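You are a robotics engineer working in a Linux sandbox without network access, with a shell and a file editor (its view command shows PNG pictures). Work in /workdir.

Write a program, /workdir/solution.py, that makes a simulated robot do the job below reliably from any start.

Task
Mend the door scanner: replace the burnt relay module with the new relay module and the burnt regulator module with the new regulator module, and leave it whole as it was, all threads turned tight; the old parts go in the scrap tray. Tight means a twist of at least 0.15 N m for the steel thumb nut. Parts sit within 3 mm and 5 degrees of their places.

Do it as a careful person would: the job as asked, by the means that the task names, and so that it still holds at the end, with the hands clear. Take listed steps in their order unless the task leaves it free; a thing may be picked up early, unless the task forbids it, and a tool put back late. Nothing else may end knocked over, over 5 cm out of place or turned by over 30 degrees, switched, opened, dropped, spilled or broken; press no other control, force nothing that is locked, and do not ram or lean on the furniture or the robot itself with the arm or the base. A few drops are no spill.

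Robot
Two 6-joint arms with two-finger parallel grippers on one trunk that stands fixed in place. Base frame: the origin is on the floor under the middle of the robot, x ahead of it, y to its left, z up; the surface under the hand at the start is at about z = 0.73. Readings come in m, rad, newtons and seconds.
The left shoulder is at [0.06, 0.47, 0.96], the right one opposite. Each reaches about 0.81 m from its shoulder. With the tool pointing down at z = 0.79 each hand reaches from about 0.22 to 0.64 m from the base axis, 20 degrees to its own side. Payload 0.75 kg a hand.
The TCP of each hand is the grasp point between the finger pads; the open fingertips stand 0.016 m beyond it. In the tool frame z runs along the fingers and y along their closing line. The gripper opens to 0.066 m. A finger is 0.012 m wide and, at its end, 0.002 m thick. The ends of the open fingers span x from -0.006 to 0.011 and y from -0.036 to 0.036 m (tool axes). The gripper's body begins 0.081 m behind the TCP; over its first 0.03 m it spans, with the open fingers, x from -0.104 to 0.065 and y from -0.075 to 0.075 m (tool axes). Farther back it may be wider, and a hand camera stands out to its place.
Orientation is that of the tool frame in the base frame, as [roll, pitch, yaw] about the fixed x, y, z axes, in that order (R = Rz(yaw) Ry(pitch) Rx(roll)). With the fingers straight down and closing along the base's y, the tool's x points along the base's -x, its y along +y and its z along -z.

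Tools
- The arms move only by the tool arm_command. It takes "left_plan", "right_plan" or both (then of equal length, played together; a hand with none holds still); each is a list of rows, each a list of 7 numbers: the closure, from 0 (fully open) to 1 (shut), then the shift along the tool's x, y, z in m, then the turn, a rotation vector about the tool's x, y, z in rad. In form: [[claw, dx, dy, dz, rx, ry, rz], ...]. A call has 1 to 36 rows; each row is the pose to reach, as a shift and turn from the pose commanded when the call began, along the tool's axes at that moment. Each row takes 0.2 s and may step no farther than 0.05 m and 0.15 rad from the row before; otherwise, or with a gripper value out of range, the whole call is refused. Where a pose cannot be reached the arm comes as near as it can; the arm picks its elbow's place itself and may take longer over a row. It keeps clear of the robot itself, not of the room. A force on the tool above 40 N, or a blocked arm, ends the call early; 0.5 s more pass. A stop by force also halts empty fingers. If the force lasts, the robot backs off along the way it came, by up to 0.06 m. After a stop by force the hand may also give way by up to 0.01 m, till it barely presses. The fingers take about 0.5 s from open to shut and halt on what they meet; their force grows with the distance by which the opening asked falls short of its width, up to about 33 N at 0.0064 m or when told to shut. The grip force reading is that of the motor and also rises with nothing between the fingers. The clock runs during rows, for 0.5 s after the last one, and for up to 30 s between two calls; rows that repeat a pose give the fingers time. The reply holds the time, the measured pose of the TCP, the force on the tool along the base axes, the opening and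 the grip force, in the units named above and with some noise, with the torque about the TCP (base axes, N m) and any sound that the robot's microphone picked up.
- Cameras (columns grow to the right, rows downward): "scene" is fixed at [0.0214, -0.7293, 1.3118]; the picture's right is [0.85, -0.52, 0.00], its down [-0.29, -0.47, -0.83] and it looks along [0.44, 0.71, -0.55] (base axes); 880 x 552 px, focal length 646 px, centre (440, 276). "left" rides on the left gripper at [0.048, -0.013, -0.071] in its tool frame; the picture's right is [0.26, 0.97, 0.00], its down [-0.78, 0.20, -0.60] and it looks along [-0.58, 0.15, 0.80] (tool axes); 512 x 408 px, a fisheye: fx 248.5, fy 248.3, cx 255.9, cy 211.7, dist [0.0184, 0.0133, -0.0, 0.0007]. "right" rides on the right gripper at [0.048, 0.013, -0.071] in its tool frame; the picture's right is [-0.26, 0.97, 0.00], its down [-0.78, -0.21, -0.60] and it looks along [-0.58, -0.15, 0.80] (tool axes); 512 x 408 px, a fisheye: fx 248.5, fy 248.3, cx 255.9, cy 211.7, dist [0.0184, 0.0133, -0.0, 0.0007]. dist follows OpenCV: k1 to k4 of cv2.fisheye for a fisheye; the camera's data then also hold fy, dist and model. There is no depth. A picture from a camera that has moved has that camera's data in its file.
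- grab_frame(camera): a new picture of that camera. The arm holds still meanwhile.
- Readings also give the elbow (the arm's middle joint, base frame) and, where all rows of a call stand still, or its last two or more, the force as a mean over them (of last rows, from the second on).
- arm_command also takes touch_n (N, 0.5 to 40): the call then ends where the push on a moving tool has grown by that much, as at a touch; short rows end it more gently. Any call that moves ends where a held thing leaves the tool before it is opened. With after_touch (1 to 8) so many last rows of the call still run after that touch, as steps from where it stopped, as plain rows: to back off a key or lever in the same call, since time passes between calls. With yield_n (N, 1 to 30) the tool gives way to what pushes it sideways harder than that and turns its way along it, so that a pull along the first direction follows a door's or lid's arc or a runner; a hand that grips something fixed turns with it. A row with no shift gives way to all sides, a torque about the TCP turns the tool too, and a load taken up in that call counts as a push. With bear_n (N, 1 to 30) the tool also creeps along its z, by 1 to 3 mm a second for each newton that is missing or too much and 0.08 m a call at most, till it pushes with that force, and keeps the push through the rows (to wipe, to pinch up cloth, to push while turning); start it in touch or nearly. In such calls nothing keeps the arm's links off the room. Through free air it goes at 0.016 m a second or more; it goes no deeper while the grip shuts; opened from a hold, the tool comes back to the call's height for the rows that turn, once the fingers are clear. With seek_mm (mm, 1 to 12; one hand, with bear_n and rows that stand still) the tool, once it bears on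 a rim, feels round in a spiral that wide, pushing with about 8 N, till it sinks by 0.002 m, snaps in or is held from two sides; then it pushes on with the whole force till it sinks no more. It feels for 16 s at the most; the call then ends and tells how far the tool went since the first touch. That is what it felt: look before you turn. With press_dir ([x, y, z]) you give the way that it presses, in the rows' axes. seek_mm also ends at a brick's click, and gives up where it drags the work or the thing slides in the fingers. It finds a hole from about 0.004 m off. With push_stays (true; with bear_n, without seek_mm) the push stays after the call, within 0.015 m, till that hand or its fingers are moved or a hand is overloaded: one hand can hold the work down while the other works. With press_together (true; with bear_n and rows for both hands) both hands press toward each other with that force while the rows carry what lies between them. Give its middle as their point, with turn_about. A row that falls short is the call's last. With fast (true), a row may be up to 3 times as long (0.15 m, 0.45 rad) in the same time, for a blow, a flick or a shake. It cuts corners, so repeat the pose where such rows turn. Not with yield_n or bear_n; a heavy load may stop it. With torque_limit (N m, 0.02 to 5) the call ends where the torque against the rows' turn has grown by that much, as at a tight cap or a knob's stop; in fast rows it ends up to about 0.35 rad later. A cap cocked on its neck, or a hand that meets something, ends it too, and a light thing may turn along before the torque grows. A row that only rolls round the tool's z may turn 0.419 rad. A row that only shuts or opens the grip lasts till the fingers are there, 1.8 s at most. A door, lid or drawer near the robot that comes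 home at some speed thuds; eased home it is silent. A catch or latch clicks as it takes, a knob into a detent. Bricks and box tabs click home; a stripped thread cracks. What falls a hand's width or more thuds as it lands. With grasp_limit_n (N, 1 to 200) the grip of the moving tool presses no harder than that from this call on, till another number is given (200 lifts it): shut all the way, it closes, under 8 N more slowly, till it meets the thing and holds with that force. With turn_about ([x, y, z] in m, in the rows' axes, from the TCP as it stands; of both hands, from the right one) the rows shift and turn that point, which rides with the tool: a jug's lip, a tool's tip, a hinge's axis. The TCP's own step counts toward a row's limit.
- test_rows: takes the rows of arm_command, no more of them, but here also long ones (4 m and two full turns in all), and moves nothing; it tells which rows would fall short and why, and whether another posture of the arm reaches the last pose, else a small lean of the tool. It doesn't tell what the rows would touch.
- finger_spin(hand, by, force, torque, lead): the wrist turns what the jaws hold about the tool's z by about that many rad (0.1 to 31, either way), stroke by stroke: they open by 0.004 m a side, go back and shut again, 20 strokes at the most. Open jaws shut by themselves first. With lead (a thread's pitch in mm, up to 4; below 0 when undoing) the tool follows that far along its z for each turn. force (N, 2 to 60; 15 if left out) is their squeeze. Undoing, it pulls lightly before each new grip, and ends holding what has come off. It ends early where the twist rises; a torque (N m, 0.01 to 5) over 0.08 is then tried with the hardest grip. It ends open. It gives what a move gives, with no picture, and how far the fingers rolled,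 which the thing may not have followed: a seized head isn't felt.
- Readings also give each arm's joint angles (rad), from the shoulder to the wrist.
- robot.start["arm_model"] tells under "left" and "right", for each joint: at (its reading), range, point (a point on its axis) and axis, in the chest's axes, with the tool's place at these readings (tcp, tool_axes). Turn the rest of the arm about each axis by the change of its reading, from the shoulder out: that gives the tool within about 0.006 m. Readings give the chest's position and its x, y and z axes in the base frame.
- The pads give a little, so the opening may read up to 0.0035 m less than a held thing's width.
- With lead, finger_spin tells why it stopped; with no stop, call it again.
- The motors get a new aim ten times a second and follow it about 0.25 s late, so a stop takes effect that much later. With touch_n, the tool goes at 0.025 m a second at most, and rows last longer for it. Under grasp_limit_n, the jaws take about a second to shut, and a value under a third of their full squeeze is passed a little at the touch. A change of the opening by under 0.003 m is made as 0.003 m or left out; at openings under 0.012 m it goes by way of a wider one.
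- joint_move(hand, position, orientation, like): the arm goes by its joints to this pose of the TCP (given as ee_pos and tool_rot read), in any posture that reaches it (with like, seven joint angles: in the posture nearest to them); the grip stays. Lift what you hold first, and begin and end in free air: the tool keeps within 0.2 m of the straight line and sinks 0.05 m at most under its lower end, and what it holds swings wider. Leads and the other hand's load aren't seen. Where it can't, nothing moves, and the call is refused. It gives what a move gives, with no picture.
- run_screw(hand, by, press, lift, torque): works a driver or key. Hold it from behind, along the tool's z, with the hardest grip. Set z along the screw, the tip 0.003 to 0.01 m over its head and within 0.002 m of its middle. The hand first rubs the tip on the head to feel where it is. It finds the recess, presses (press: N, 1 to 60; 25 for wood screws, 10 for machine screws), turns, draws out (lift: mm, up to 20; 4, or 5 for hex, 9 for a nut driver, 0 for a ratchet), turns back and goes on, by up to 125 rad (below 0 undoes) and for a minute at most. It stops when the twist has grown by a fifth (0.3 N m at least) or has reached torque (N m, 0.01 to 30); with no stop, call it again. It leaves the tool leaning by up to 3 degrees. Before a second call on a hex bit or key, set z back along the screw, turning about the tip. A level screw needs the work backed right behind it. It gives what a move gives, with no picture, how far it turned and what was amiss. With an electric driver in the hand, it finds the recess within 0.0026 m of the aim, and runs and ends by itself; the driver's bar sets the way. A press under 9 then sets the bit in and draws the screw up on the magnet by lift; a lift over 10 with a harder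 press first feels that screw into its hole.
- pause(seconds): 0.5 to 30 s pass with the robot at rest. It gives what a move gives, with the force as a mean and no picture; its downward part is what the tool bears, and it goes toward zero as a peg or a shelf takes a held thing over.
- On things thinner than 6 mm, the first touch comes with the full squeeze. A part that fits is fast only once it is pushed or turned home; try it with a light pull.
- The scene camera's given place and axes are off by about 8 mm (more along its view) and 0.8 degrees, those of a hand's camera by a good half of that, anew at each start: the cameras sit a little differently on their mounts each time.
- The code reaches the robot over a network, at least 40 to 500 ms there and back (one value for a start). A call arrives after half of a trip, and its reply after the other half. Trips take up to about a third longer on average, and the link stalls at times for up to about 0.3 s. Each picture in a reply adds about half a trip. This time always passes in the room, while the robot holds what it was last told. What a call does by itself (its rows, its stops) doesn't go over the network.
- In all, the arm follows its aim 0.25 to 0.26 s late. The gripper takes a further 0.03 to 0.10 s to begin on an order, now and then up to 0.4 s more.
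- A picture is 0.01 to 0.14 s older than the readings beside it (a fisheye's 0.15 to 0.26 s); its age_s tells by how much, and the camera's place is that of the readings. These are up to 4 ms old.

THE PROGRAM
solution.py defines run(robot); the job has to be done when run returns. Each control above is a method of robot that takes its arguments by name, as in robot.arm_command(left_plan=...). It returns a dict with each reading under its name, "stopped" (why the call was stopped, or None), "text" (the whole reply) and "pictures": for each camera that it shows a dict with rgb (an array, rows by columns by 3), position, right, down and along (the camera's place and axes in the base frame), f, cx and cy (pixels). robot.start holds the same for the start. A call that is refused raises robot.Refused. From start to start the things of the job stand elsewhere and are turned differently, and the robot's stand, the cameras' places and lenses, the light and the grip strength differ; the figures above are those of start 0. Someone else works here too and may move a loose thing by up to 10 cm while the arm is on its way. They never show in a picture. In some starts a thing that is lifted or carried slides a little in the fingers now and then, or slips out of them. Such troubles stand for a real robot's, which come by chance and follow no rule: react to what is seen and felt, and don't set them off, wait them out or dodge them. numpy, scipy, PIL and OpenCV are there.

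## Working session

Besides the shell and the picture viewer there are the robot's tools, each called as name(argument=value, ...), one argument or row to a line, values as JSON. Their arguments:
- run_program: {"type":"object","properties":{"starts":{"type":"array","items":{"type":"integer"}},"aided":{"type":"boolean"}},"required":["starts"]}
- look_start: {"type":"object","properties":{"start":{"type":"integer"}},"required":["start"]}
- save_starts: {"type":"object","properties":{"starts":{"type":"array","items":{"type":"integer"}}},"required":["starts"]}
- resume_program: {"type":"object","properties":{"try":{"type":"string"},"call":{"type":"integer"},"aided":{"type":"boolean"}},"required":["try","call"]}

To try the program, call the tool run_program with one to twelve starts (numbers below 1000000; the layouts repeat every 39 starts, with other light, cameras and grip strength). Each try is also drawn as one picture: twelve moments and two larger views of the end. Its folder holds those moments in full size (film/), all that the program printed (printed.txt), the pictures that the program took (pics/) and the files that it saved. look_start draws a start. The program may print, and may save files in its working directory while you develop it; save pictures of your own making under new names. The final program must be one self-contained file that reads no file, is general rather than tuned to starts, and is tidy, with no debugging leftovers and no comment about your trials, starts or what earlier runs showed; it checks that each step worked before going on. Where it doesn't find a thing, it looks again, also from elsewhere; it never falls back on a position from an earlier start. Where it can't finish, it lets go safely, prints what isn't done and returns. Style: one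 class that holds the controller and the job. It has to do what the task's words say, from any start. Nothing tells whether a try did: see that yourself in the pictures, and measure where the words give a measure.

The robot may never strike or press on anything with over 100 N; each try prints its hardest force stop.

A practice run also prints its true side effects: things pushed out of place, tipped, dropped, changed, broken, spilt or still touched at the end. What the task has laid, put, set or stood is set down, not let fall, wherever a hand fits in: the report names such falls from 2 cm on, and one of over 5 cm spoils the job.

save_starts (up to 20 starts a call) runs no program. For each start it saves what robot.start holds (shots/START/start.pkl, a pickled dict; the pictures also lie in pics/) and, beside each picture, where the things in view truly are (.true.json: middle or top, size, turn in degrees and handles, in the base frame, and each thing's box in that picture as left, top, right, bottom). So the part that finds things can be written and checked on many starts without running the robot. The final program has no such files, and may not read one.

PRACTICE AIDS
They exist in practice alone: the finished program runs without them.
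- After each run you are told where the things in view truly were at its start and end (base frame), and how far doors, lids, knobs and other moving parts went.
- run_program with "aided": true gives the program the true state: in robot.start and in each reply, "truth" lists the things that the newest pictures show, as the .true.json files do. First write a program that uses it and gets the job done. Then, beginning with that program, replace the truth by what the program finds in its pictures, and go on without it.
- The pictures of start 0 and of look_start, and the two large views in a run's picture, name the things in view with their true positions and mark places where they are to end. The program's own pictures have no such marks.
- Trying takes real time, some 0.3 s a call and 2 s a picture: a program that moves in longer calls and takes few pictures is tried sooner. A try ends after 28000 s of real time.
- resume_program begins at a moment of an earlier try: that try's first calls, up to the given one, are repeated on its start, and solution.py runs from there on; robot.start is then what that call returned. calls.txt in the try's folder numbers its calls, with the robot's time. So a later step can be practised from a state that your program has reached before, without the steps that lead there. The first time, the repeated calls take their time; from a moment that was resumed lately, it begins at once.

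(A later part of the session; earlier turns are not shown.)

```bash
cd /workdir; cat src/2_arm.py
```

```text
# The arms

JOINTS = [0, 1, 3, 4, 5, 6]
TIPS = frame((0.0033, 0, 0.0163))
WRIST = np.array([-0.0033, 0, -0.2163])
OPEN = 0.066
MOUNTS = {"left": frame((0.0447, -0.0128, -0.0871), turn((-0.544, -0.4188, 1.2642))),
          "right": frame((0.0447, 0.0128, -0.0871), turn((-0.4485, -0.5824, 1.7594)))}
FINGER_EDGES = MM * np.array([[(2.7, 0.1, 0.1), (-2.9, 0, -0.1)], [(-6, 0.3, -3.2), (-24.5, 5.4, -55.2)],
                              [(13.1, 18, -39.4), (5.5, 2.8, -2.6)]])
FINGER_HULLS = [MM * np.array([(5.7, 0, 0.7), (5.7, 2, 0.7), (-5.3, 0, 0.7), (-28, 6, -66), (16, 23, -51), (16, 4, -51)]),
                MM * np.array([(x, y, z) for x, z in ((15, -40), (22, -49), (21, -62), (7, -94), (-27, -94), (-27, -66))
                               for y in (3, 30)])]
# An arm's errors: its stand (6), its joints' zeros (6), their sag (4) and its camera's mount (6)
ERROR_SPREAD = np.array([0.01] * 3 + [0.004, 0.004, 0.05] + [0.02] * 3 + [0.04] * 3 + [0.02] * 4
                        + [0.004, 0.003, 0.005] + [0.005] * 3)
WOBBLE = np.array([0.0004] * 3 + [0.003] * 3)
# By joint: N m for each rad of lag, the lag that friction causes, and how much that lag varies
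STIFFNESS = np.array([80, 330, 230, 50, 100, 10])
SLACK = np.array([0.002, 0.014, 0.006, 0.002, 0.004, 0.004])
JERK = np.array([0.001, 0.002, 0.004, 0.002, 0.003, 0.003])


def forward(arm, angles):
    """The hand's pose at these joint angles, and its Jacobian."""
    motion, axes, points = np.eye(4), [], []
    for axis, point, axes_turned in zip(arm.axes, arm.points, turn(arm.axes * (angles - arm.rest)[:, None])):
        axes.append(motion[:3, :3] @ axis)
        points.append(apply(motion, point))
        motion = motion @ frame(point - axes_turned @ point, axes_turned)
    pose = motion @ arm.tips
    return pose, np.c_[np.cross(axes, pose[:3, 3] - points), axes].T


def stretch(arm, pose):
    """The way from the shoulder to the wrist."""
    return apply(pose, WRIST) - arm.points[1]


def solve(arm, goal, angles):
    """Joint angles near the given ones that bring the hand nearest to a goal."""
    way = stretch(arm, goal)
    goal = moved(goal, unit(way) * min(0, 0.597 - np.linalg.norm(way)))
    for _ in range(40):
        pose, slope = forward(arm, angles)
        step = np.linalg.solve(slope.T @ slope + 1e-5 * np.eye(6), slope.T @ difference(goal, pose))
        angles = angles + step * min(1, 0.4 / (np.abs(step).max() + 1e-12))
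        angles[2] = max(angles[2], 0.22)
        if np.abs(step).max() < 1e-5:
            break
    return angles


def true_pose(arm, angles, errors):
    """Where the hand truly is at these joint readings, given the arm's errors."""
    pose, slope = forward(arm, angles)
    lever = slope[2] + np.cross(slope[3:].T, -0.116 * pose[:3, 2])[:, 2]
    sag = np.r_[0, errors[12:16] * lever[1:5], 0]
    return nudge(errors[:6], np.array([0.45, 0, 0.78])) @ forward(arm, angles + errors[6:12] + sag)[0]


def mount(hand, errors):
    return moved(MOUNTS[hand.name], errors[16:19], errors[19:22])


def camera_pose(picture):
    axes = np.array([picture["right"], picture["down"], picture["along"]]).T
    return frame(picture["position"], Rotation.from_matrix(axes).as_matrix())


def finger_edges(view, pose, width):
    """The fingers' outline, as a function of their motion."""
    points, tangents = [], []
    for side in (1, -1):
        for (first, last), count in zip(FINGER_EDGES * [1, side, 1] + [0, side * width / 2, 0], (5, 22, 18)):
            points.append(np.linspace(first, last, count))
            tangents.append(np.tile(side * unit(first - last), (count, 1)))
    points, tangents = np.vstack(points), np.vstack(tangents)
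    along = pixels_of(view, apply(pose, points + MM * tangents)) - pixels_of(view, apply(pose, points))
    change = np.tile(tone([130, 135, 140]) - tone([45, 45, 45]), (len(points), 1))
    return lambda motion: SimpleNamespace(points=apply(motion @ pose, points), normals=unit(along[:, ::-1] * [1, -1]),
                                          change=change, weights=np.ones(len(points)))


def hand_solids(width):
    width = width / MM
    return np.array([block(0, 0, 14, width + 10, -15, 0), block(-2, 0, 30, width + 28, -35, -15),
                     block(-3, 0, 48, width + 56, -97, -35), block(0, 0, 60, 150, -130, -97),
                     block(-23, 0, 169, 50, -130, -97)])


def grasp_at(point, yaw, lean):
    """The pose of a hand that points down at a point, turned by yaw and leaning about its closing line."""
    return frame(point + 5 * MM * abs(np.sin(lean)) * UP, turn(yaw * UP) @ turn((0, lean, 0)) @ DOWN)


# The parts, in mm. hold: where the fingertips take a part; width: the opening that then reads; seat: its place on the
# back plate; mouth: how far over its seat it first meets its studs or sockets.

def part(solids, hold=(0, 0, 0), width=0, seat=(0, 0, 0), mouth=0, weight=0):
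    return dict(solids=np.array(solids, float), hold=MM * np.array(hold), width=MM * width,
                seat=frame(MM * np.array(seat)), mouth=MM * mouth, weight=weight)


def relay(board, cube, weight):
    return part([block(0, 0, 26, 48, 8, 9.6, board, weight), block(1.8, 0, 15.6, 19.6, 9.6, 24, cube, weight),
                 block(0, 18.5, 8.1, 5.6, 0, 8, BLACK, weight), block(0, -18.5, 13.2, 5.6, 0, 8, BLACK, weight)],
                (1.8, 0, 12), 14.4, (0, 28, 10), 7.8)


def regulator(board, sink, can, weight):
    return part([block(0, 0, 24, 42, 8, 9.6, board, weight), block(2.1, 3.1, 15, 18, 9.6, 24, sink, -0.3 * weight),
                 disc(3.1, -13, 7.5, 9.6, 21, can, 0.5 * weight), block(0, 15.5, 15.7, 5.6, 0, 8, BLACK, weight),
                 block(0, -15.5, 5.6, 5.6, 0, 8, BLACK, weight)], (2.1, 3.1, 12), 13.7, (0, -29, 10), 7.8)


def thumb_nut(y):
    return part([disc(0, 0, 22, 0, 14, STEEL, -0.5), disc(0, 0, 5.5, 14, 14.1, (60, 60, 60), 2)],
                (0, 0, 4), 21.6, (0, y, 60), 11)


BLACK, CHARRED, STEEL, RED, ORANGE = (25, 25, 25), (45, 42, 42), (150, 150, 155), (190, 45, 45), (220, 110, 30)
SOCKETS = ((46.5, 12.3), (9.5, 17), (-13.5, 19.9), (-44.5, 9.5))
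PARTS = {
    "scanner": part([block(0, 0, 76, 196, 0, 6, (160, 170, 190)), block(0, 0, 46, 114, 6, 9.5, (20, 100, 60))]
                    + [disc(0, y, 5, 6, 71, STEEL, -0.3) for y in (-66, 66)]
                    + [block(0, y, across, 9, 9.5, 17.5, (45, 45, 48)) for y, across in SOCKETS],
                    (0, 0, 38), 57.2, weight=6.4),
    "burnt relay": relay((70, 45, 42), CHARRED, 0.3),
    "burnt regulator": regulator((70, 60, 42), CHARRED, CHARRED, 0.3),
    "new relay": relay((170, 30, 35), (45, 75, 190), 1),
    "new regulator": regulator((200, 165, 40), STEEL, (70, 70, 130), 1),
    "clamp": part([block(0, 0, 18, 148, 29, 33, ORANGE), block(0, 0, 15, 90, 33, 39, ORANGE, 0.5)]
                  + [disc(0, y, 12, 0, 29, ORANGE, 0.5) for y in (-66, 66)], (0, 0, 28), 17.1, (0, 0, 6), 65),
    "coil board": part([block(0, 0, 44, 152, 7, 9, (35, 60, 160)), block(0, 0, 14, 24, 9, 15, (175, 175, 160))]
                       + [disc(0, y, 12, 0, 7, BLACK, 0) for y in (-66, 66)], (0, 0, 10.3), 13, (0, 0, 39), 32),
    "cover": part([block(0, 0, 58, 170, 0, 54, (215, 215, 205)), block(0, 0, 44, 90, 54, 54.1, (35, 60, 100))],
                  (0, 0, 39), 57.2, (0, 0, 6), 13.7),
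    "left nut": thumb_nut(66),
    "right nut": thumb_nut(-66),
    "scrap tray": part([block(0, 0, 94, 144, 0, 4, RED, 0.3)] + [block(x, 0, 3, 150, 0, 28, RED) for x in (-48.5, 48.5)]
                       + [block(0, y, 100, 3, 0, 28, RED) for y in (-73.5, 73.5)]),
}
PITCH = 1 * MM
THREAD = 6 * MM
TIGHT = 0.15

# The work
AREA = np.array([[0.2, -0.55], [0.64, 0.55]])
BOARD = np.array([[-0.165, -0.39], [0.135, 0.39]])
WORK_X = 0.375
FLAT = np.array([1, 1, 0, 0, 0, 12.0])
IN_HAND = np.array([0.002, 0.0004, 0.0015, 0.012, 0.04, 0.012])
SURE = 0.35
MARGIN = 0.012
ROLL = 2.8
LEAN = 0.45
FIRM, LIGHT = 200, 14
```

```bash
cd /workdir; cat src/3_ctl.py
```

```text
class Mender:
    """The controller and the job. A step that goes wrong raises RuntimeError and is tried again with free hands."""

    def __init__(self, robot):
        self.robot = robot
        self.doubt = np.zeros((0, 0))
        self.hands = [self.new_hand(name) for name in ("left", "right")]
        self.things = {name: self.new_thing(name) for name in PARTS}
        self.scanner, self.tray = self.things["scanner"], self.things["scrap tray"]
        for thing in self.things.values():
            if thing.mouth and not thing.name.startswith("new"):
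                thing.parent, thing.lost = self.scanner, False
        self.home = self.work_place = None
        self.sounds = ""
        self.read(robot.start)
        for hand in self.hands:
            hand.command = hand.reading
            hand.skew = camera_pose(robot.start["pictures"][hand.name])[:3, 3] - (hand.reading @ MOUNTS[hand.name])[:3, 3]

    # What is known: the errors of both arms and the pose of each thing on what carries it

    def new_state(self, spread):
        self.doubt = block_diag(self.doubt, np.diag(spread ** 2))
        return slice(len(self.doubt) - len(spread), len(self.doubt))

    def new_hand(self, name):
        start = self.robot.start
        model, chest = start["arm_model"][name], frame(start["chest position"], np.array(start["chest axes"]).T)
        tool = frame(model["tcp"], Rotation.from_matrix(np.array(model["tool_axes"]).T).as_matrix())
        points = apply(chest, np.array(model["point"])[JOINTS])
        side = np.sign(points[0, 1])
        signs = np.array([-side, 1, 1, -side, 1, -side])
        arm = SimpleNamespace(rest=signs * np.array(model["at"])[JOINTS], points=points, signs=signs, tips=chest @ tool @ TIPS,
                              axes=signs[:, None] * unit(np.array(model["axis"])[JOINTS] @ chest[:3, :3].T))
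        return SimpleNamespace(name=name, arm=arm, side=side, parent=None, opening=OPEN, resting=False,
                               errors=np.zeros(22), at=self.new_state(ERROR_SPREAD), lag=np.c_[np.zeros(6), SLACK],
                               lag_doubt=np.array([np.diag([1, 0.1]) * (slack + 0.003) ** 2 for slack in SLACK]))

    def new_thing(self, name):
        return SimpleNamespace(name=name, local=PARTS[name]["seat"], parent=None, lost=True,
                               at=self.new_state(np.zeros(6)), **PARTS[name])

    def pose(self, item):
        if item is None:
            return np.eye(4)
        if hasattr(item, "arm"):
            return true_pose(item.arm, item.angles, item.errors)
        return self.pose(item.parent) @ item.local

    def camera(self, hand, errors):
        return true_pose(hand.arm, hand.angles, errors) @ mount(hand, errors)

    def rides(self, thing, carrier):
        return thing is carrier or (thing is not None and self.rides(thing.parent, carrier))

    def bodies(self, carrier, pose=None):
        """The bodies of all that rides on a carrier, where it is or if it had this pose."""
        motion = np.eye(4) if pose is None else pose @ inverse(self.pose(carrier))
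        return [(each.solids, motion @ self.pose(each)) for each in self.things.values() if self.rides(each, carrier)]

    def others(self, *carriers):
        return [(each.solids, self.pose(each)) for each in self.things.values()
                if not (each.lost or getattr(each.parent, "lost", False) or any(self.rides(each, one) for one in carriers))]

    def held(self, hand):
        return next((thing for thing in self.things.values() if thing.parent is hand), None)

    def loosen(self, thing, spread, pivot=None):
        """Allow for a thing having shifted and turned by so much along and about its carrier's axes."""
        root = np.diag(spread) if pivot is None else carried(thing.local[:3, 3] - pivot) @ np.diag(spread)
        self.doubt[thing.at, thing.at] += root @ root.T

    def attach(self, thing, parent, local, spread, pivot=None):
        thing.parent, thing.local = parent, local
        self.doubt[thing.at], self.doubt[:, thing.at] = 0, 0
        self.loosen(thing, spread, pivot)

    def sway(self, item, pivot, pose_at=None):
        """How an item is nudged about a pivot by each of the filter's states."""
        if item is None:
            return np.zeros((6, len(self.doubt)))
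        slope = self.sway(item.parent, pivot)
        if hasattr(item, "arm"):
            pose_at = pose_at or (lambda errors: true_pose(item.arm, item.angles, errors))
            pose = pose_at(item.errors)
            own = np.array([difference(pose_at(item.errors + step), pose) for step in 1e-5 * np.eye(22)]).T / 1e-5
        else:
            pose, own = self.pose(item), np.kron(np.eye(2), self.pose(item.parent)[:3, :3])
        slope[:, item.at] += carried(pivot - pose[:3, 3]) @ own
        return slope

    def read(self, reply):
        self.sounds += reply.get("heard", "")
        for hand in self.hands:
            place, angles, joints, hand.force, hand.torque, hand.width = (reply[f"{hand.name}_{key}"] for key in (
                "ee_pos", "tool_rot", "joint angles", "wrist_force", "wrist_torque", "width"))
            reading = frame(place, Rotation.from_euler("xyz", angles).as_matrix()) @ TIPS
            self.note(hand, reading, hand.arm.signs * np.array(joints)[JOINTS])
        return reply

    @staticmethod
    def note(hand, reading, angles):
        """Take the joint angles that agree best with both the joints' and the tool's readings."""
        pose, slope = forward(hand.arm, angles)
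        weighted = slope.T * [100, 100, 100, 2, 2, 2]
        hand.angles = angles + np.linalg.solve(weighted @ slope + 0.3 * np.eye(6), weighted @ difference(reading, pose))
        hand.reading = reading

    # Seeing

    def view_of(self, hand, picture):
        self.note(hand, moved(camera_pose(picture), -hand.skew) @ inverse(MOUNTS[hand.name]), hand.angles)
        rgb = picture["rgb"].astype(np.float32)
        clear = np.pad(np.ones((len(rgb) - 8, rgb.shape[1] - 8), np.uint8), 4)
        rows, columns = np.indices(clear.shape)
        clear[np.hypot(columns - picture["cx"], rows - picture["cy"]) > 1.09 * picture["f"]] = 0
        for side, hull in product((1, -1), FINGER_HULLS):
            corners = apply(inverse(mount(hand, hand.errors)), (hull + [0, hand.width / 2, 0]) * [1, side, 1])
            dense = np.linspace(corners[:, None], corners[None], 6).reshape(-1, 3)
            shape = cv2.convexHull(project(picture, dense).round().astype(np.int32))
            cv2.fillConvexPoly(clear, shape, 0)
            cv2.polylines(clear, [shape], True, 0, 5)
        return SimpleNamespace(hand=hand, rgb=rgb, tones=tone(rgb), lens=picture, clear=clear,
                               pose=self.camera(hand, hand.errors))

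    def look(self, hand):
        return self.view_of(hand, self.robot.grab_frame(camera=hand.name)["pictures"][hand.name])

    def learn(self, view, item, model, least, guess=None):
        """Fit the edges of what rides on an item to the view and, if enough are found, correct all that this tells of."""
        hand, pivot = view.hand, self.pose(item)[:3, 3]
        slope = self.sway(item, pivot) - self.sway(hand, pivot, lambda errors: self.camera(hand, errors))
        wobble = carried(pivot - self.pose(hand)[:3, 3]) * WOBBLE * (0.2 if self.rides(item, hand) else 1)
        spread = slope @ self.doubt @ slope.T + wobble @ wobble.T
        motion, share, left = fit(view, model, pivot, np.linalg.cholesky(spread), guess)
        if (share or 0) < least:
            return False
        gain = self.doubt @ slope.T @ np.linalg.inv(spread)
        step = gain @ np.r_[apply(motion, pivot) - pivot, turn_of(motion)]
        self.doubt = self.doubt - gain @ (spread - left) @ gain.T
        for each in self.hands:
            each.errors = each.errors + step[each.at]
        for each in self.things.values():
            each.local = moved(each.local, *np.split(step[each.at], 2))
        view.pose = self.camera(hand, hand.errors)
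        return True

    def see_fingers(self, view):
        return self.learn(view, view.hand, finger_edges(view, self.pose(view.hand), view.hand.width), 0.6)

    def see(self, view, thing, guess=None):
        """Whether the view shows a thing about where it should be."""
        return self.learn(view, thing, edges_of(view, self.bodies(thing), self.others(thing)), SURE, guess)

    def match(self, view, thing, pose, spread):
        """The share of a thing's edges that the view shows near a pose, and the pose in which it shows them."""
        model = edges_of(view, self.bodies(thing, pose), self.others(thing))
        motion, share, _ = fit(view, model, pose[:3, 3], np.diag(spread))
        return share or 0, motion @ pose

    def either_way(self, view, thing, pose, spread):
        """The best match of a thing near a pose or turned end for end; one with like ends keeps the way it faced."""
        poses = [pose, pose @ frame(axes=turn(np.pi * UP))]
        if not thing.hold[0]:
            poses = [max(poses, key=lambda each: each[:3, 0] @ self.pose(thing)[:3, 0])]
        return max((self.match(view, thing, each, spread) for each in poses), key=lambda found: found[0])

    def find(self, view, thing):
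        """Look for a thing all over the board as far as the view shows it."""
        bodies = self.bodies(thing, np.eye(4))
        size = np.linalg.norm(bounds(bodies)[1][:2])
        spread = [size / 8, size / 8, 0.008, 0.05, 0.05, 0.12]
        found = [self.either_way(view, thing, pose, spread) for pose in look_alikes(view, bodies, AREA)]
        share, pose = max((each for each in found if resemblance(view, self.bodies(thing, each[1]), self.others(thing)) > 0.5),
                          key=lambda each: each[0], default=(0, None))
        if share < 0.45:
            return False
        if thing.lost:
            ray = pose[:3, 3] - view.pose[:3, 3]
            place = pose[:3, 3] + ray * (BOARD_TOP - pose[2, 3]) / ray[2]
            askew = np.array([0, 0, 0.005, 0.15, 0.15, 0]) * (size < 0.05)
            self.attach(thing, None, standing(place, yaw_of(pose)), 0.015 * FLAT + askew)
        seen = self.see(view, thing, pose @ inverse(self.pose(thing)))
        thing.lost &= not seen
        return seen

    # Moving

    def angles_for(self, hand, goal, angles):
        """The joint readings, near the given ones, at which the hand truly has this pose."""
        for _ in range(2):
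            told = forward(hand.arm, angles)[0]
            angles = solve(hand.arm, goal @ inverse(true_pose(hand.arm, angles, hand.errors)) @ told, angles)
        return angles

    def posture(self, hand, goal):
        """The joint readings for a goal anywhere in reach, with the elbow up and the wrist's roll in its range."""
        way = stretch(hand.arm, goal)
        angles = np.array([np.arctan2(way[1], way[0]), 0.5, 1.3, 0, 1.3, 0])
        angles[5] = yaw_of(forward(hand.arm, angles)[0][:3, :3].T @ goal[:3, :3])
        angles = self.angles_for(hand, goal, angles)
        angles[5] = (angles[5] + np.pi) % (2 * np.pi) - np.pi
        return angles

    def upright(self, hand, point, roll):
        """The pose that points straight down at a point with the wrist at this roll."""
        pose = frame(point, DOWN)
        return moved(pose, np.zeros(3), (self.posture(hand, pose)[5] - roll) * UP)

    def send(self, hand, commands, **options):
        """Run the hand through these commanded poses, a row each."""
        steps = [TIPS @ inverse(hand.command) @ command @ inverse(TIPS) for command in commands]
        rows = [[float(value) for value in (1 - hand.opening / OPEN, *step[:3, 3], *turn_of(step))] for step in steps]
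        reply = self.read(self.robot.arm_command(**{f"{hand.name}_plan": rows}, **options))
        hand.command, hand.resting = hand.reading if reply["stopped"] else commands[-1], False
        if reply["stopped"] and "torque_limit" not in options:
            raise RuntimeError(f"the {hand.name} hand was stopped: {reply['stopped']}")
        return reply

    def follow(self, hand, path, free=True, lift=0, **options):
        """Lead the joints through these angles, each commanded ahead by as much as friction and a load hold it back.

        In free air, where the joints come to rest shows how much that is.
        """
        start, last, ways, commands = hand.angles, hand.angles, np.zeros(6), []
        lift += getattr(self.held(hand), "weight", 0)
        for angles in path:
            moves = np.abs(angles - last) > 0.4 * JERK
            ways, last = np.where(moves, np.sign(angles - last), ways), np.where(moves, angles, last)
            aim = angles + hand.lag[:, 0] + hand.lag[:, 1] * ways + lift * forward(hand.arm, angles)[1][2] / STIFFNESS
            commands.append(forward(hand.arm, aim)[0])
        calls = int(max(len(path) / 36, np.abs(path[-1] - start).sum() / 2.9)) + 1
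        for rows in np.array_split(np.array(commands), calls):
            reply = self.send(hand, rows, fast=True, **options)
            if reply["stopped"]:
                return reply
        for joint in np.flatnonzero(ways * (free and not lift)):
            row, doubt = np.array([1, ways[joint]]), hand.lag_doubt[joint]
            doubt += np.diag([0.1 + 4 * np.linalg.norm(last[:5] - start[:5]), 0.02]) * JERK[joint] ** 2
            gain = doubt @ row / (row @ doubt @ row + JERK[joint] ** 2)
            hand.lag[joint] += gain * (aim[joint] - hand.angles[joint] - row @ hand.lag[joint])
            doubt -= np.outer(gain, row @ doubt)
        return reply

    def line(self, hand, goal, pace=0.025, sweep=0.28):
        """Joint angles along a straight line of the fingertips, the hand turning as the joints would turn it."""
        first, last, start = hand.angles, self.posture(hand, goal), self.pose(hand)[:3, 3]
        count = int(max(np.linalg.norm(goal[:3, 3] - start) / pace, np.linalg.norm(last - first) / sweep)) + 1
        path = []
        for share in np.r_[np.arange(1, count) / count, 1 - 0.3 / count, 1]:
            angles = first + share * (last - first)
            axes = true_pose(hand.arm, angles, hand.errors)[:3, :3]
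            path.append(self.angles_for(hand, frame(start + share * (goal[:3, 3] - start), axes), angles))
        return path + path[-1:]

    def go(self, hand, goal, pace=0.025, sweep=0.28, **options):
        return self.follow(hand, self.line(hand, goal, pace, sweep), **options)

    def settle(self, hand, goal, near=0.0007, point=np.zeros(3)):
        """Bring a point of the hand to where it would be at the goal, with the least motion of the joints."""
        goal, tolerance = goal @ frame(point), near * np.array([1, 1, 1.6, 20, 20, 10])
        if np.linalg.norm(difference(goal, self.pose(hand) @ frame(point)) / tolerance) > 6:
            self.go(hand, goal @ frame(-point), pace=0.015)
        for _ in range(7):
            pose = self.pose(hand)
            miss = difference(goal, pose @ frame(point)) / tolerance
            if np.linalg.norm(miss) < 1.2:
                break
            slope = carried(pose[:3, :3] @ point) @ forward(hand.arm, hand.angles)[1] / tolerance[:, None]
            step = np.linalg.solve(slope.T @ slope + np.diag(0.02 / JERK ** 2), slope.T @ miss)
            self.follow(hand, [hand.angles + step] * 2)

    def sink(self, hand, depth):
        """Lower the hand by its shoulder alone, so that no other joint's lag can lead it astray."""
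        step = np.eye(6)[1] * depth / -forward(hand.arm, hand.angles)[1][2, 1]
        self.follow(hand, [hand.angles + share * step for share in (0.3, 0.65, 1, 1)], free=False)

    def grip(self, hand, opening, squeeze=FIRM):
        hand.opening = min(opening, OPEN)
        self.send(hand, [hand.command] * 2, grasp_limit_n=squeeze)

    def overlap(self, own, poses, others, margin):
        """How much higher bodies that go through these poses must be to pass over the others."""
        points = np.vstack([apply(pose, outline(solids, 10 * UP, 0.0015)[0]) for solids, pose in own])
        points = np.vstack([apply(pose, points) for pose in poses])
        most = BOARD_TOP + margin - points[:, 2].min()
        for solids, pose in others:
            local = apply(inverse(pose), points)[:, None]
            over = (np.abs(local[..., :2] - solids[:, 1:3]) < solids[:, 4:6] + margin).all(-1)
            most = (solids[:, 3] + solids[:, 6] + margin - local[..., 2])[over].max(initial=most)
        return most

    def travel(self, hand, goal):
        """Bring the hand and its load to a goal, or as near over it as keeps them above all things on the way."""
        start = self.pose(hand)
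        poses = [start] + [true_pose(hand.arm, angles, hand.errors) for angles in self.line(hand, goal)]
        own = [(hand_solids(max(hand.width, hand.opening)), np.eye(4))] + self.bodies(hand, np.eye(4))
        level = self.overlap(own, [raised(pose, -pose[2, 3]) for pose in poses], self.others(hand), MARGIN)
        if level > start[2, 3] + 2 * MM:
            self.go(hand, raised(start, level - start[2, 3]), pace=0.01 if self.held(hand) else 0.02)
        self.go(hand, raised(goal, max(0, level - goal[2, 3])), pace=0.01 if self.scanner.parent is hand else 0.025)

    def rest(self, hand):
        if not hand.resting:
            self.travel(hand, frame((0.33, 0.3 * hand.side, BOARD_TOP + 0.17), DOWN))
            hand.resting = True

    def make_way_for(self, hand):
        self.rest(self.hands[hand is self.hands[0]])
```

```bash
cd /workdir; cat src/4_job.py
```

```text
    # Finding things

    def hand_near(self, place):
        return min(self.hands, key=lambda hand: np.linalg.norm(place[:2] - hand.arm.points[1, :2]))

    def look_over(self, hand, place, height, roll):
        """Look from this height over a place on the board, or from as near to it as the hand gets."""
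        shoulder = hand.arm.points[1]
        way = np.r_[place[:2] - shoulder[:2], 0]
        reach = np.sqrt(0.575 ** 2 - (BOARD_TOP + height - WRIST[2] - shoulder[2]) ** 2)
        point = standing(shoulder + unit(way) * np.clip(np.linalg.norm(way), 0.25, reach), 0, BOARD_TOP + height)[:3, 3]
        self.make_way_for(hand)
        hand.opening = OPEN
        self.travel(hand, self.upright(hand, point, roll))
        view = self.look(hand)
        self.see_fingers(view)
        return view

    def seek(self, places=()):
        """Look for all lost things, first over the given places and then over the whole board."""
        sweep = [(x, side * y) for x, y in ((0.38, 0.16), (0.36, 0.34), (0.5, 0.2), (0.28, 0.1)) for side in (1, -1)]
        for roll, place in product((0, 2.0), [*places, *np.array(sweep)]):
            lost = [thing for thing in self.things.values() if thing.lost]
            if not lost:
                return
            view = self.look_over(self.hand_near(place), place, 0.17, roll)
            for thing in lost:
                self.find(view, thing)
        lost = [thing.name for thing in self.things.values() if thing.lost]
        if lost:
            raise RuntimeError(f"can't find the {' or the '.join(lost)}")

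    def survey(self):
        """Find the scanner, the tray and the new modules, and choose a work place that both arms reach."""
        for hand in self.hands:
            self.see_fingers(self.look(hand))
            self.rest(hand)
        self.seek()
        self.calibrate(self.hand_near(self.pose(self.scanner)[:3, 3]))
        self.home = self.pose(self.scanner)
        self.work_place = standing((max(WORK_X, self.home[0, 3] + BOARD[0, 0] + 0.03), 0))

    def calibrate(self, hand):
        """Learn an arm's errors by looking at the scanner from three sides."""
        seen = 0
        for height, roll in ((0.15, 0), (0.13, 1.5), (0.13, -1.5), (0.17, 0.7), (0.17, -0.7)):
            view = self.look_over(hand, self.pose(self.scanner)[:3, 3], height, roll)
            seen += (seen and self.see(view, self.scanner)) or self.find(view, self.scanner)
            if seen == 3:
                return
        raise RuntimeError(f"the {hand.name} camera doesn't make out the scanner")

    def confirm(self, view, thing):
        """Make sure that a thing is where it should be, allowing for a small shift."""
        carrier = thing.parent or thing
        for shift in (0.001, 0.006):
            self.loosen(carrier, shift * FLAT)
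            if self.see(view, carrier):
                return
        carrier.lost = True
        raise RuntimeError(f"the {carrier.name} isn't where it was")

    def inspect(self, thing):
        """Take a close look at a module on the board and settle which way round it lies."""
        place = self.pose(thing)[:3, 3]
        view = self.look_over(self.hand_near(place), place, 0.07, 0)
        self.confirm(view, thing)
        _, pose = self.either_way(view, thing, self.pose(thing), [0.002, 0.002, 0.002, 0.03, 0.03, 0.03])
        if pose[:3, 0] @ self.pose(thing)[:3, 0] < 0:
            self.attach(thing, None, pose, np.array([0.003, 0.003, 0.003, 0.05, 0.05, 0.05]))
            self.confirm(view, thing)

    def scanner_is_down(self, hand):
        share, pose = self.match(self.look(hand), self.scanner, self.pose(self.scanner), [0.003, 0.003, 0.003, 0.05, 0.05, 0.04])
        return share > SURE and apply(pose, [(0, -0.066, 0), (0, 0.066, 0)])[:, 2].max() < BOARD_TOP + 0.005

    # Planning

    def way_of_scanner(self):
        """Boxes round the scanner on its way between its own place and the work place."""
        way = difference(self.work_place, self.pose(self.scanner))
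        return [bounds(self.bodies(self.scanner, moved(self.pose(self.scanner), share * way[:3], share * way[3:])))
                for share in np.linspace(0, 1, 6)]

    def free_place(self, thing, hands):
        """A pose on the board for a thing, with room for the fingers, in reach of one of these hands."""
        (x0, y0), (x1, y1) = BOARD + self.home[:2, 3]
        places = np.array(list(product(np.arange(x0, x1, 0.005), np.arange(y0, y1, 0.005), [BOARD_TOP])))
        taken = [bounds(self.bodies(each)) for each in self.things.values() if each.parent is None and each is not thing]
        taken += self.way_of_scanner()
        larger = [self.things[name] for name in ("cover", "coil board", "clamp")]
        for each in [one for one in larger if one.parent is self.scanner and thing.name.endswith("nut")] + [thing]:
            low, high = bounds([(each.solids, np.eye(4))])
            box = places + low, places + high
            room = np.min([gap_between(box, other) - 0.025 - 0.35 * max(high[2], other[1][2] - BOARD_TOP)
                           for other in taken], 0)
            room = np.minimum(room, np.minimum(box[0][:, :2] - (x0, y0), (x1, y1) - box[1][:, :2]).min(1))
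            reach = np.min([np.linalg.norm((places - hand.arm.points[1])[:, :2], axis=1)
                            for hand in (hands if each is thing else self.hands)], 0)
            room = np.minimum(room, np.minimum(0.57 - reach, reach - 0.26))
            if high[2] > 0.045:
                under_wrists = apply(self.work_place, [(-0.04, -0.27, 0), (0.04, 0.27, 0)])
                room = np.minimum(room, gap_between(box, under_wrists))
            cost = np.linalg.norm(places - self.work_place[:3, 3], axis=1) - 2 * np.minimum(room, 0.01) - 50 * np.minimum(room, 0)
            best = cost.argmin()
            taken.append((box[0][best], box[1][best]))
        if room[best] < -0.02:
            raise RuntimeError(f"no room on the board for the {thing.name}")
        return standing(places[best])

    def grasp_for(self, thing, goal, yaws=(np.pi / 2, -np.pi / 2), lean=0.45):
        """The hand, and its pose in the thing's frame, that best reaches the thing both where it is and at a goal."""
        options, others = [], self.others(thing.parent or thing)
        own = [(hand_solids(min(thing.width + 0.02, OPEN)), np.eye(4))]
        for hand, yaw, tilt in product(self.hands, yaws, np.arange(-lean, lean + 0.01, 0.15)):
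            grasp = grasp_at(thing.hold, yaw, tilt)
            poses = [self.pose(thing) @ grasp, goal @ grasp]
            reach = max(np.linalg.norm(stretch(hand.arm, pose)) for pose in poses)
            roll = np.inf if reach > 0.582 else max(abs(self.posture(hand, pose)[5]) for pose in poses)
            if roll < 2.9:
                crowding = max(0, self.overlap(own, poses[:1], others, 2 * MM))
                cost = abs(tilt) + 0.3 * abs(np.cos(yaw)) + 0.02 * roll + 12 * max(0, reach - 0.565) + 30 * crowding
                options.append((cost, hand, grasp))
        return min(options, key=lambda option: option[0])[1:] if options else (None, None)

    # Handling

    def pick(self, hand, thing, grasp):
        hand.opening = min(thing.width + 0.02, OPEN)
        self.travel(hand, raised(self.pose(thing) @ grasp, 0.05))
        self.confirm(self.look(hand), thing)
        self.go(hand, raised(self.pose(thing) @ grasp, 0.025))
        self.confirm(self.look(hand), thing)
        self.settle(hand, raised(self.pose(thing) @ grasp, 0.003), near=0.001)
        self.settle(hand, self.pose(thing) @ grasp)
        self.grip(hand, 0)
        if not -0.003 < hand.width - thing.width < (0.003 if abs(grasp[0, 1]) > 0.5 else 0.02):
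            raise RuntimeError(f"the fingers missed the {thing.name}")

    def take(self, hand, thing, grasp):
        self.attach(thing, hand, inverse(grasp), IN_HAND, np.zeros(3))

    def see_held(self, view, thing):
        """Measure how a thing sits in the fingers, allowing for it having slid."""
        for slide in (0.3, 4):
            self.loosen(thing, slide * IN_HAND * [1, 0.2, 1, 0.2, 1, 0.2], np.zeros(3))
            if self.see(view, thing):
                return True
        return False

    def release(self, hand, thing, parent, local):
        self.attach(thing, parent, local, (0.002 if parent is None else 0.0004) * FLAT)
        self.grip(hand, hand.width + 0.018)
        self.go(hand, raised(self.pose(hand), 0.03), pace=0.01)

    def set_down(self, hand, thing, place):
        """Carry a held thing to a place, lower it till it stands and let go."""
        self.travel(hand, place @ inverse(thing.local))
        self.see_held(self.look(hand), thing)
        self.settle(hand, raised(place, 0.002) @ inverse(thing.local), near=0.0015)
        self.sink(hand, self.pose(thing)[2, 3] - place[2, 3] + 0.0005)
        pose = self.pose(thing)
        self.release(hand, thing, None, standing(pose[:3, 3], yaw_of(pose), place[2, 3]))

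    def fetch(self, thing, goal, **options):
        """Take a thing with the hand that can bring it to a goal."""
        hand, grasp = self.grasp_for(thing, goal, **options)
        if hand is None:
            raise RuntimeError(f"the {thing.name} is out of reach")
        self.make_way_for(hand)
        self.pick(hand, thing, grasp)
        self.take(hand, thing, grasp)
        return hand

    def move(self, thing, place, **options):
        hand = self.fetch(thing, place, **options)
        self.set_down(hand, thing, place)
        self.confirm(self.look(hand), thing)

    def put_aside(self, thing):
        """Move a module to a free place on its own side, taking it by any two faces."""
        self.inspect(thing)
        place = self.free_place(thing, [self.hand_near(self.pose(thing)[:3, 3])])
        self.move(thing, place, yaws=np.arange(4) * np.pi / 2, lean=0.75)

    def fetch_for_seat(self, thing):
        if self.grasp_for(thing, self.pose(self.scanner) @ thing.seat)[0] is None:
            self.put_aside(thing)
        return self.fetch(thing, self.pose(self.scanner) @ thing.seat)

    def review(self, hand, thing, shift=0.0005):
        """Measure where a held thing and the scanner are now, and return the thing's pose on the scanner."""
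        view = self.look(hand)
        if not self.see_held(view, thing):
            raise RuntimeError(f"the camera doesn't make out the held {thing.name}")
        self.loosen(self.scanner, shift * FLAT)
        self.see(view, self.scanner)
        return inverse(self.pose(self.scanner)) @ self.pose(thing)

    def line_up(self, hand, thing, mouth):
        """Bring a held thing just over a pose on the scanner; one that hides the scanner stops short of it for a look."""
        short = 0.06 if thing.width > 0.04 else 0
        for shift in ((-short, 0, 0.02), (0, 0, 0.008)):
            goal = self.pose(self.scanner) @ frame(shift) @ mouth @ inverse(thing.local)
            (self.travel if shift[2] > 0.01 else self.go)(hand, goal)
            self.review(hand, thing, 0.001)

    def hover(self, hand, thing, goal):
        """Hold a thing where a turn of the shoulder alone would lower it to a goal."""
        slant = forward(hand.arm, hand.angles)[1][:3, 1]
        self.settle(hand, moved(goal, 0.002 * slant / slant[2]) @ inverse(thing.local), near=0.0005, point=thing.local[:3, 3])

    def slip_on(self, hand, thing, seat):
        """Feel a held thing onto the studs, lifting it between tries."""
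        mouth = raised(seat, thing.mouth)
        ends = np.array([(0, -1, 0), (0, 1, 0)]) * 0.8 * thing.solids[0, 5]
        self.line_up(hand, thing, mouth)
        for aside in spiral(12, 0.0007):
            goal = moved(self.pose(self.scanner) @ mouth, aside)
            self.hover(hand, thing, goal)
            self.sink(hand, self.pose(thing)[2, 3] - goal[2, 3] + 0.0045)
            if apply(self.review(hand, thing), ends)[:, 2].max() < mouth[2, 3] - 0.002:
                return
        raise RuntimeError(f"the {thing.name} doesn't go on")

    def wiggle_in(self, hand, thing):
        """Rub a held module lightly over its sockets till it sinks into them."""
        mouth = raised(thing.seat, thing.mouth)
        self.line_up(hand, thing, mouth)
        for _ in range(4):
            goal = self.pose(self.scanner) @ mouth
            self.hover(hand, thing, goal)
            self.sink(hand, 0.005)
            for aside in spiral(9, 0.001):
                self.go(hand, moved(goal, aside - 0.003 * UP) @ inverse(thing.local), free=False, lift=-6)
                if self.pose(thing)[2, 3] < goal[2, 3] - 0.003:
                    break
            if self.review(hand, thing, 0.001)[2, 3] < mouth[2, 3] - 0.002:
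                return
        raise RuntimeError(f"the {thing.name} doesn't go in")

    # The steps of the job

    def clear_way(self):
        for name in ("new relay", "new regulator"):
            box = bounds(self.bodies(self.things[name]))
            gaps = [gap_between(box, other) for other in self.way_of_scanner()]
            if min(gaps[1:]) < 0.018 or gaps[-1] < 0.04:
                self.put_aside(self.things[name])

    def bring_scanner(self):
        self.clear_way()
        self.move(self.scanner, self.work_place)

    def return_scanner(self):
        self.move(self.scanner, self.home)

    def on_nut(self, hand, nut, roll, rise=0.0):
        return self.upright(hand, apply(self.pose(nut), nut.hold + rise * UP), roll)

    def grip_nut(self, hand, nut, roll, squeeze):
        """Take a new hold of a nut on its stud, with the wrist at this roll."""
        if hand.opening == 0:
            self.grip(hand, 0.036)
        self.go(hand, self.on_nut(hand, nut, roll))
        self.confirm(self.look(hand), nut)
        self.settle(hand, self.on_nut(hand, nut, roll), near=0.0008)
        self.grip(hand, 0, squeeze)
        if abs(hand.width - nut.width) > 0.002:
            raise RuntimeError(f"the fingers missed the {nut.name}")

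    def turn_nut(self, hand, nut, roll, **options):
        """Roll the wrist to this angle with the nut, following its thread."""
        start = hand.angles[5]
        reply = self.go(hand, self.on_nut(hand, nut, roll, (start - roll) * PITCH / (2 * np.pi)), free=False, **options)
        height = nut.local[2, 3] + (start - hand.angles[5]) * PITCH / (2 * np.pi)
        nut.local = raised(nut.seat, np.clip(height - nut.seat[2, 3], 0, THREAD))
        return reply

    def come_to_nut(self, hand, nut, roll):
        self.make_way_for(hand)
        hand.opening = 0.04
        self.travel(hand, self.on_nut(hand, nut, roll, 0.03))
        self.confirm(self.look(hand), nut)
        self.settle(hand, self.on_nut(hand, nut, roll, 0.014), near=0.0015)

    def take_off_nut(self, nut):
        if nut.parent is None:
            return
        hand = self.hand_near(self.pose(nut)[:3, 3])
        self.come_to_nut(hand, nut, ROLL)
        self.grip_nut(hand, nut, ROLL, FIRM)
        self.turn_nut(hand, nut, ROLL - 0.8, sweep=0.06)
        self.turn_nut(hand, nut, -ROLL)
        while nut.local[2, 3] < nut.seat[2, 3] + THREAD - 0.1 * PITCH:
            self.grip_nut(hand, nut, ROLL, LIGHT)
            self.turn_nut(hand, nut, -ROLL)
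        self.grip_nut(hand, nut, ROLL, FIRM)
        self.turn_nut(hand, nut, 0)
        on_stud, gripped = nut.local, self.pose(hand)
        self.take(hand, nut, frame(nut.hold, DOWN))
        self.go(hand, raised(gripped, 0.02), pace=0.004, free=False)
        if not self.scanner_is_down(hand):
            self.go(hand, gripped, pace=0.004, free=False)
            self.attach(nut, self.scanner, raised(on_stud, -PITCH), np.zeros(6))
            raise RuntimeError(f"the {nut.name} is still on its thread")
        place = self.free_place(nut, [hand])[:3, 3]
        self.set_down(hand, nut, self.upright(hand, place, 0) @ frame(axes=DOWN))
        self.confirm(self.look(hand), nut)

    def take_off(self, thing):
        if thing.parent is not None:
            self.move(thing, self.free_place(thing, self.hands))

    def leaning(self, hand, point):
        """A grasp across the scanner that leans to the hand's own side and so leaves room for the other hand."""
        return grasp_at(point, hand.side * np.pi / 2, LEAN)

    def hold_down(self, hand, y):
        """Press the back plate on the board with the fingertips, on both sides of its circuit board."""
        touch = self.leaning(hand, np.array([0, y, 0.006]))
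        self.make_way_for(hand)
        hand.opening = 0.057
        self.travel(hand, raised(self.pose(self.scanner) @ touch, 0.04))
        self.confirm(self.look(hand), self.scanner)
        self.settle(hand, raised(self.pose(self.scanner) @ touch, 0.004), near=0.001)
        for force in (0, 8, 16):
            self.go(hand, raised(self.pose(self.scanner) @ touch, -0.002), pace=0.003, free=False, lift=-force)

    def pull(self, hand, holder, thing):
        """Draw a module out of its sockets while the other hand holds the scanner down."""
        self.hold_down(holder, thing.seat[1, 3] + 0.05 * holder.side)
        grasp = self.leaning(hand, thing.hold + 0.001 * UP)
        self.pick(hand, thing, grasp)
        gripped = self.pose(hand)
        self.sounds = ""
        for force in range(0, 16, 2):
            self.go(hand, raised(gripped, 0.004), free=False, lift=force)
            if "pop" in self.sounds or self.pose(hand)[2, 3] > gripped[2, 3] + 0.006:
                break
        self.take(hand, thing, grasp)
        self.go(hand, raised(gripped, 0.025), pace=0.008, free=False)
        if not self.scanner_is_down(hand):
            self.go(hand, gripped, pace=0.005, free=False)
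            self.attach(thing, self.scanner, thing.seat, np.zeros(6))
            raise RuntimeError(f"the {thing.name} doesn't come out")

    def scrap(self, thing, offset):
        hand = self.hand_near(self.pose(self.tray)[:3, 3])
        holder = self.hands[hand is self.hands[0]]
        self.confirm(self.look_over(hand, self.pose(self.tray)[:3, 3], 0.13, 0), self.tray)
        self.pull(hand, holder, thing)
        place = self.pose(self.tray) @ frame((0, offset, 0.004))
        self.set_down(hand, thing, place)
        self.rest(holder)

    def plug_in(self, thing):
        self.inspect(thing)
        hand = self.fetch_for_seat(thing)
        self.sounds = ""
        self.wiggle_in(hand, thing)
        goal = self.pose(self.scanner) @ thing.seat @ inverse(thing.local)
        for force in range(8, 30, 4):
            snapped = "snap" in self.sounds
            self.go(hand, raised(goal, -0.001), free=False, lift=-force)
            if snapped:
                break
        self.go(hand, goal, free=False)
        if "snap" not in self.sounds:
            raise RuntimeError(f"the {thing.name} didn't snap in")
        self.release(hand, thing, self.scanner, thing.seat)

    def put_on(self, thing):
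        hand = self.fetch_for_seat(thing)
        self.slip_on(hand, thing, thing.seat)
        self.go(hand, raised(self.pose(self.scanner) @ thing.seat, -0.001) @ inverse(thing.local), pace=0.005, free=False)
        if self.review(hand, thing)[2, 3] > thing.seat[2, 3] + 0.003:
            raise RuntimeError(f"the {thing.name} sticks on the studs")
        self.release(hand, thing, self.scanner, thing.seat)

    def screw_on(self, nut):
        hand = self.hand_near(apply(self.pose(self.scanner), nut.seat[:3, 3]))
        if nut.parent is None:
            grasp = frame(nut.hold, DOWN)
            nut.local = self.upright(hand, nut.local[:3, 3], 0) @ frame(axes=DOWN)
            self.make_way_for(hand)
            self.pick(hand, nut, grasp)
            self.take(hand, nut, grasp)
            stud = self.pose(self.scanner) @ nut.seat
            seat = inverse(self.pose(self.scanner)) @ self.upright(hand, stud[:3, 3], -ROLL) @ frame(axes=DOWN)
            self.slip_on(hand, nut, seat)
            self.attach(nut, self.scanner, raised(nut.seat, THREAD), np.zeros(6))
            self.go(hand, self.on_nut(hand, nut, -ROLL, -0.001), free=False)
            self.turn_nut(hand, nut, ROLL, lift=-2)
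        else:
            self.come_to_nut(hand, nut, -ROLL)
        while nut.local[2, 3] > nut.seat[2, 3] + 1.1 * PITCH:
            self.grip_nut(hand, nut, -ROLL, LIGHT)
            self.turn_nut(hand, nut, ROLL)
        self.tighten(hand, nut)
        self.grip(hand, 0.04)
        self.go(hand, raised(self.pose(hand), 0.03))

    def tighten(self, hand, nut):
        """Turn a nut slowly till it bears, and on in small steps till the twist is well over tight, friction apart."""
        for _ in range(4):
            self.grip_nut(hand, nut, -ROLL, FIRM)
            if self.turn_nut(hand, nut, ROLL, sweep=0.12, torque_limit=0.12)["stopped"]:
                break
        self.grip_nut(hand, nut, -1, FIRM)
        twists = [0]
        for _ in range(20):
            self.turn_nut(hand, nut, hand.angles[5] + 0.03 + twists[-1] / STIFFNESS[5], lift=-3)
            behind = solve(hand.arm, hand.command, hand.angles)[5] - hand.angles[5] - hand.lag[5].sum()
            twists.append(behind * STIFFNESS[5])
            if min(twists[-2:]) > 1.8 * TIGHT:
                return
        if max(twists) < 1.4 * TIGHT:
            raise RuntimeError(f"the {nut.name} doesn't get tight")

    def steps(self):
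        things = self.things
        nuts = [things["left nut"], things["right nut"]]
        stack = [things[name] for name in ("cover", "coil board", "clamp")]
        yield "find the parts", self.survey
        yield "bring the scanner within reach", self.bring_scanner
        for hand in self.hands:
            yield f"calibrate the {hand.name} arm", self.calibrate, hand
        for nut in nuts:
            yield f"take off the {nut.name}", self.take_off_nut, nut
        for thing in stack:
            yield f"take off the {thing.name}", self.take_off, thing
        for name, offset in (("relay", 0.033), ("regulator", -0.033)):
            yield f"put the burnt {name} in the tray", self.scrap, things[f"burnt {name}"], offset
            yield f"plug in the new {name}", self.plug_in, things[f"new {name}"]
        for thing in reversed(stack):
            yield f"put the {thing.name} back", self.put_on, thing
        for nut in nuts:
            yield f"screw the {nut.name} tight", self.screw_on, nut
        yield "put the scanner back in its place", self.return_scanner

    def free_hands(self):
        """Set down what the hands hold and take them out of the way."""
        for hand in sorted((each for each in self.hands if not each.resting), key=lambda each: each.opening):
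            thing = self.held(hand)
            if thing and hand.width > thing.width - 0.004:
                place = standing(self.pose(thing)[:3, 3]) if thing is self.scanner else self.free_place(thing, [hand])
                self.set_down(hand, thing, place)
            elif thing:
                pose = self.pose(thing)
                self.attach(thing, None, standing(pose[:3, 3], yaw_of(pose)), np.zeros(6))
                thing.lost = True
            self.grip(hand, max(hand.opening, hand.width + 0.018 * (hand.opening == 0)))
            self.go(hand, raised(self.pose(hand), 0.02), pace=0.01)
        for hand in self.hands:
            self.rest(hand)

    def attempt(self, step, *arguments):
        for number in range(5):
            try:
                if number:
                    self.free_hands()
                    self.seek([self.pose(thing)[:3, 3] for thing in self.things.values() if thing.lost and self.home is not None])
                step(*arguments)
                return True
            except (RuntimeError, self.robot.Refused) as trouble:
                print(f"Trouble: {trouble}")
        return False

    def mend(self):
        steps = list(self.steps())
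        while steps and self.attempt(*steps[0][1:]):
            steps.pop(0)
        self.attempt(self.free_hands)
        print("Not done: " + "; ".join(step[0] for step in steps) if steps else "The scanner is mended.")


def run(robot):
    Mender(robot).mend()
```

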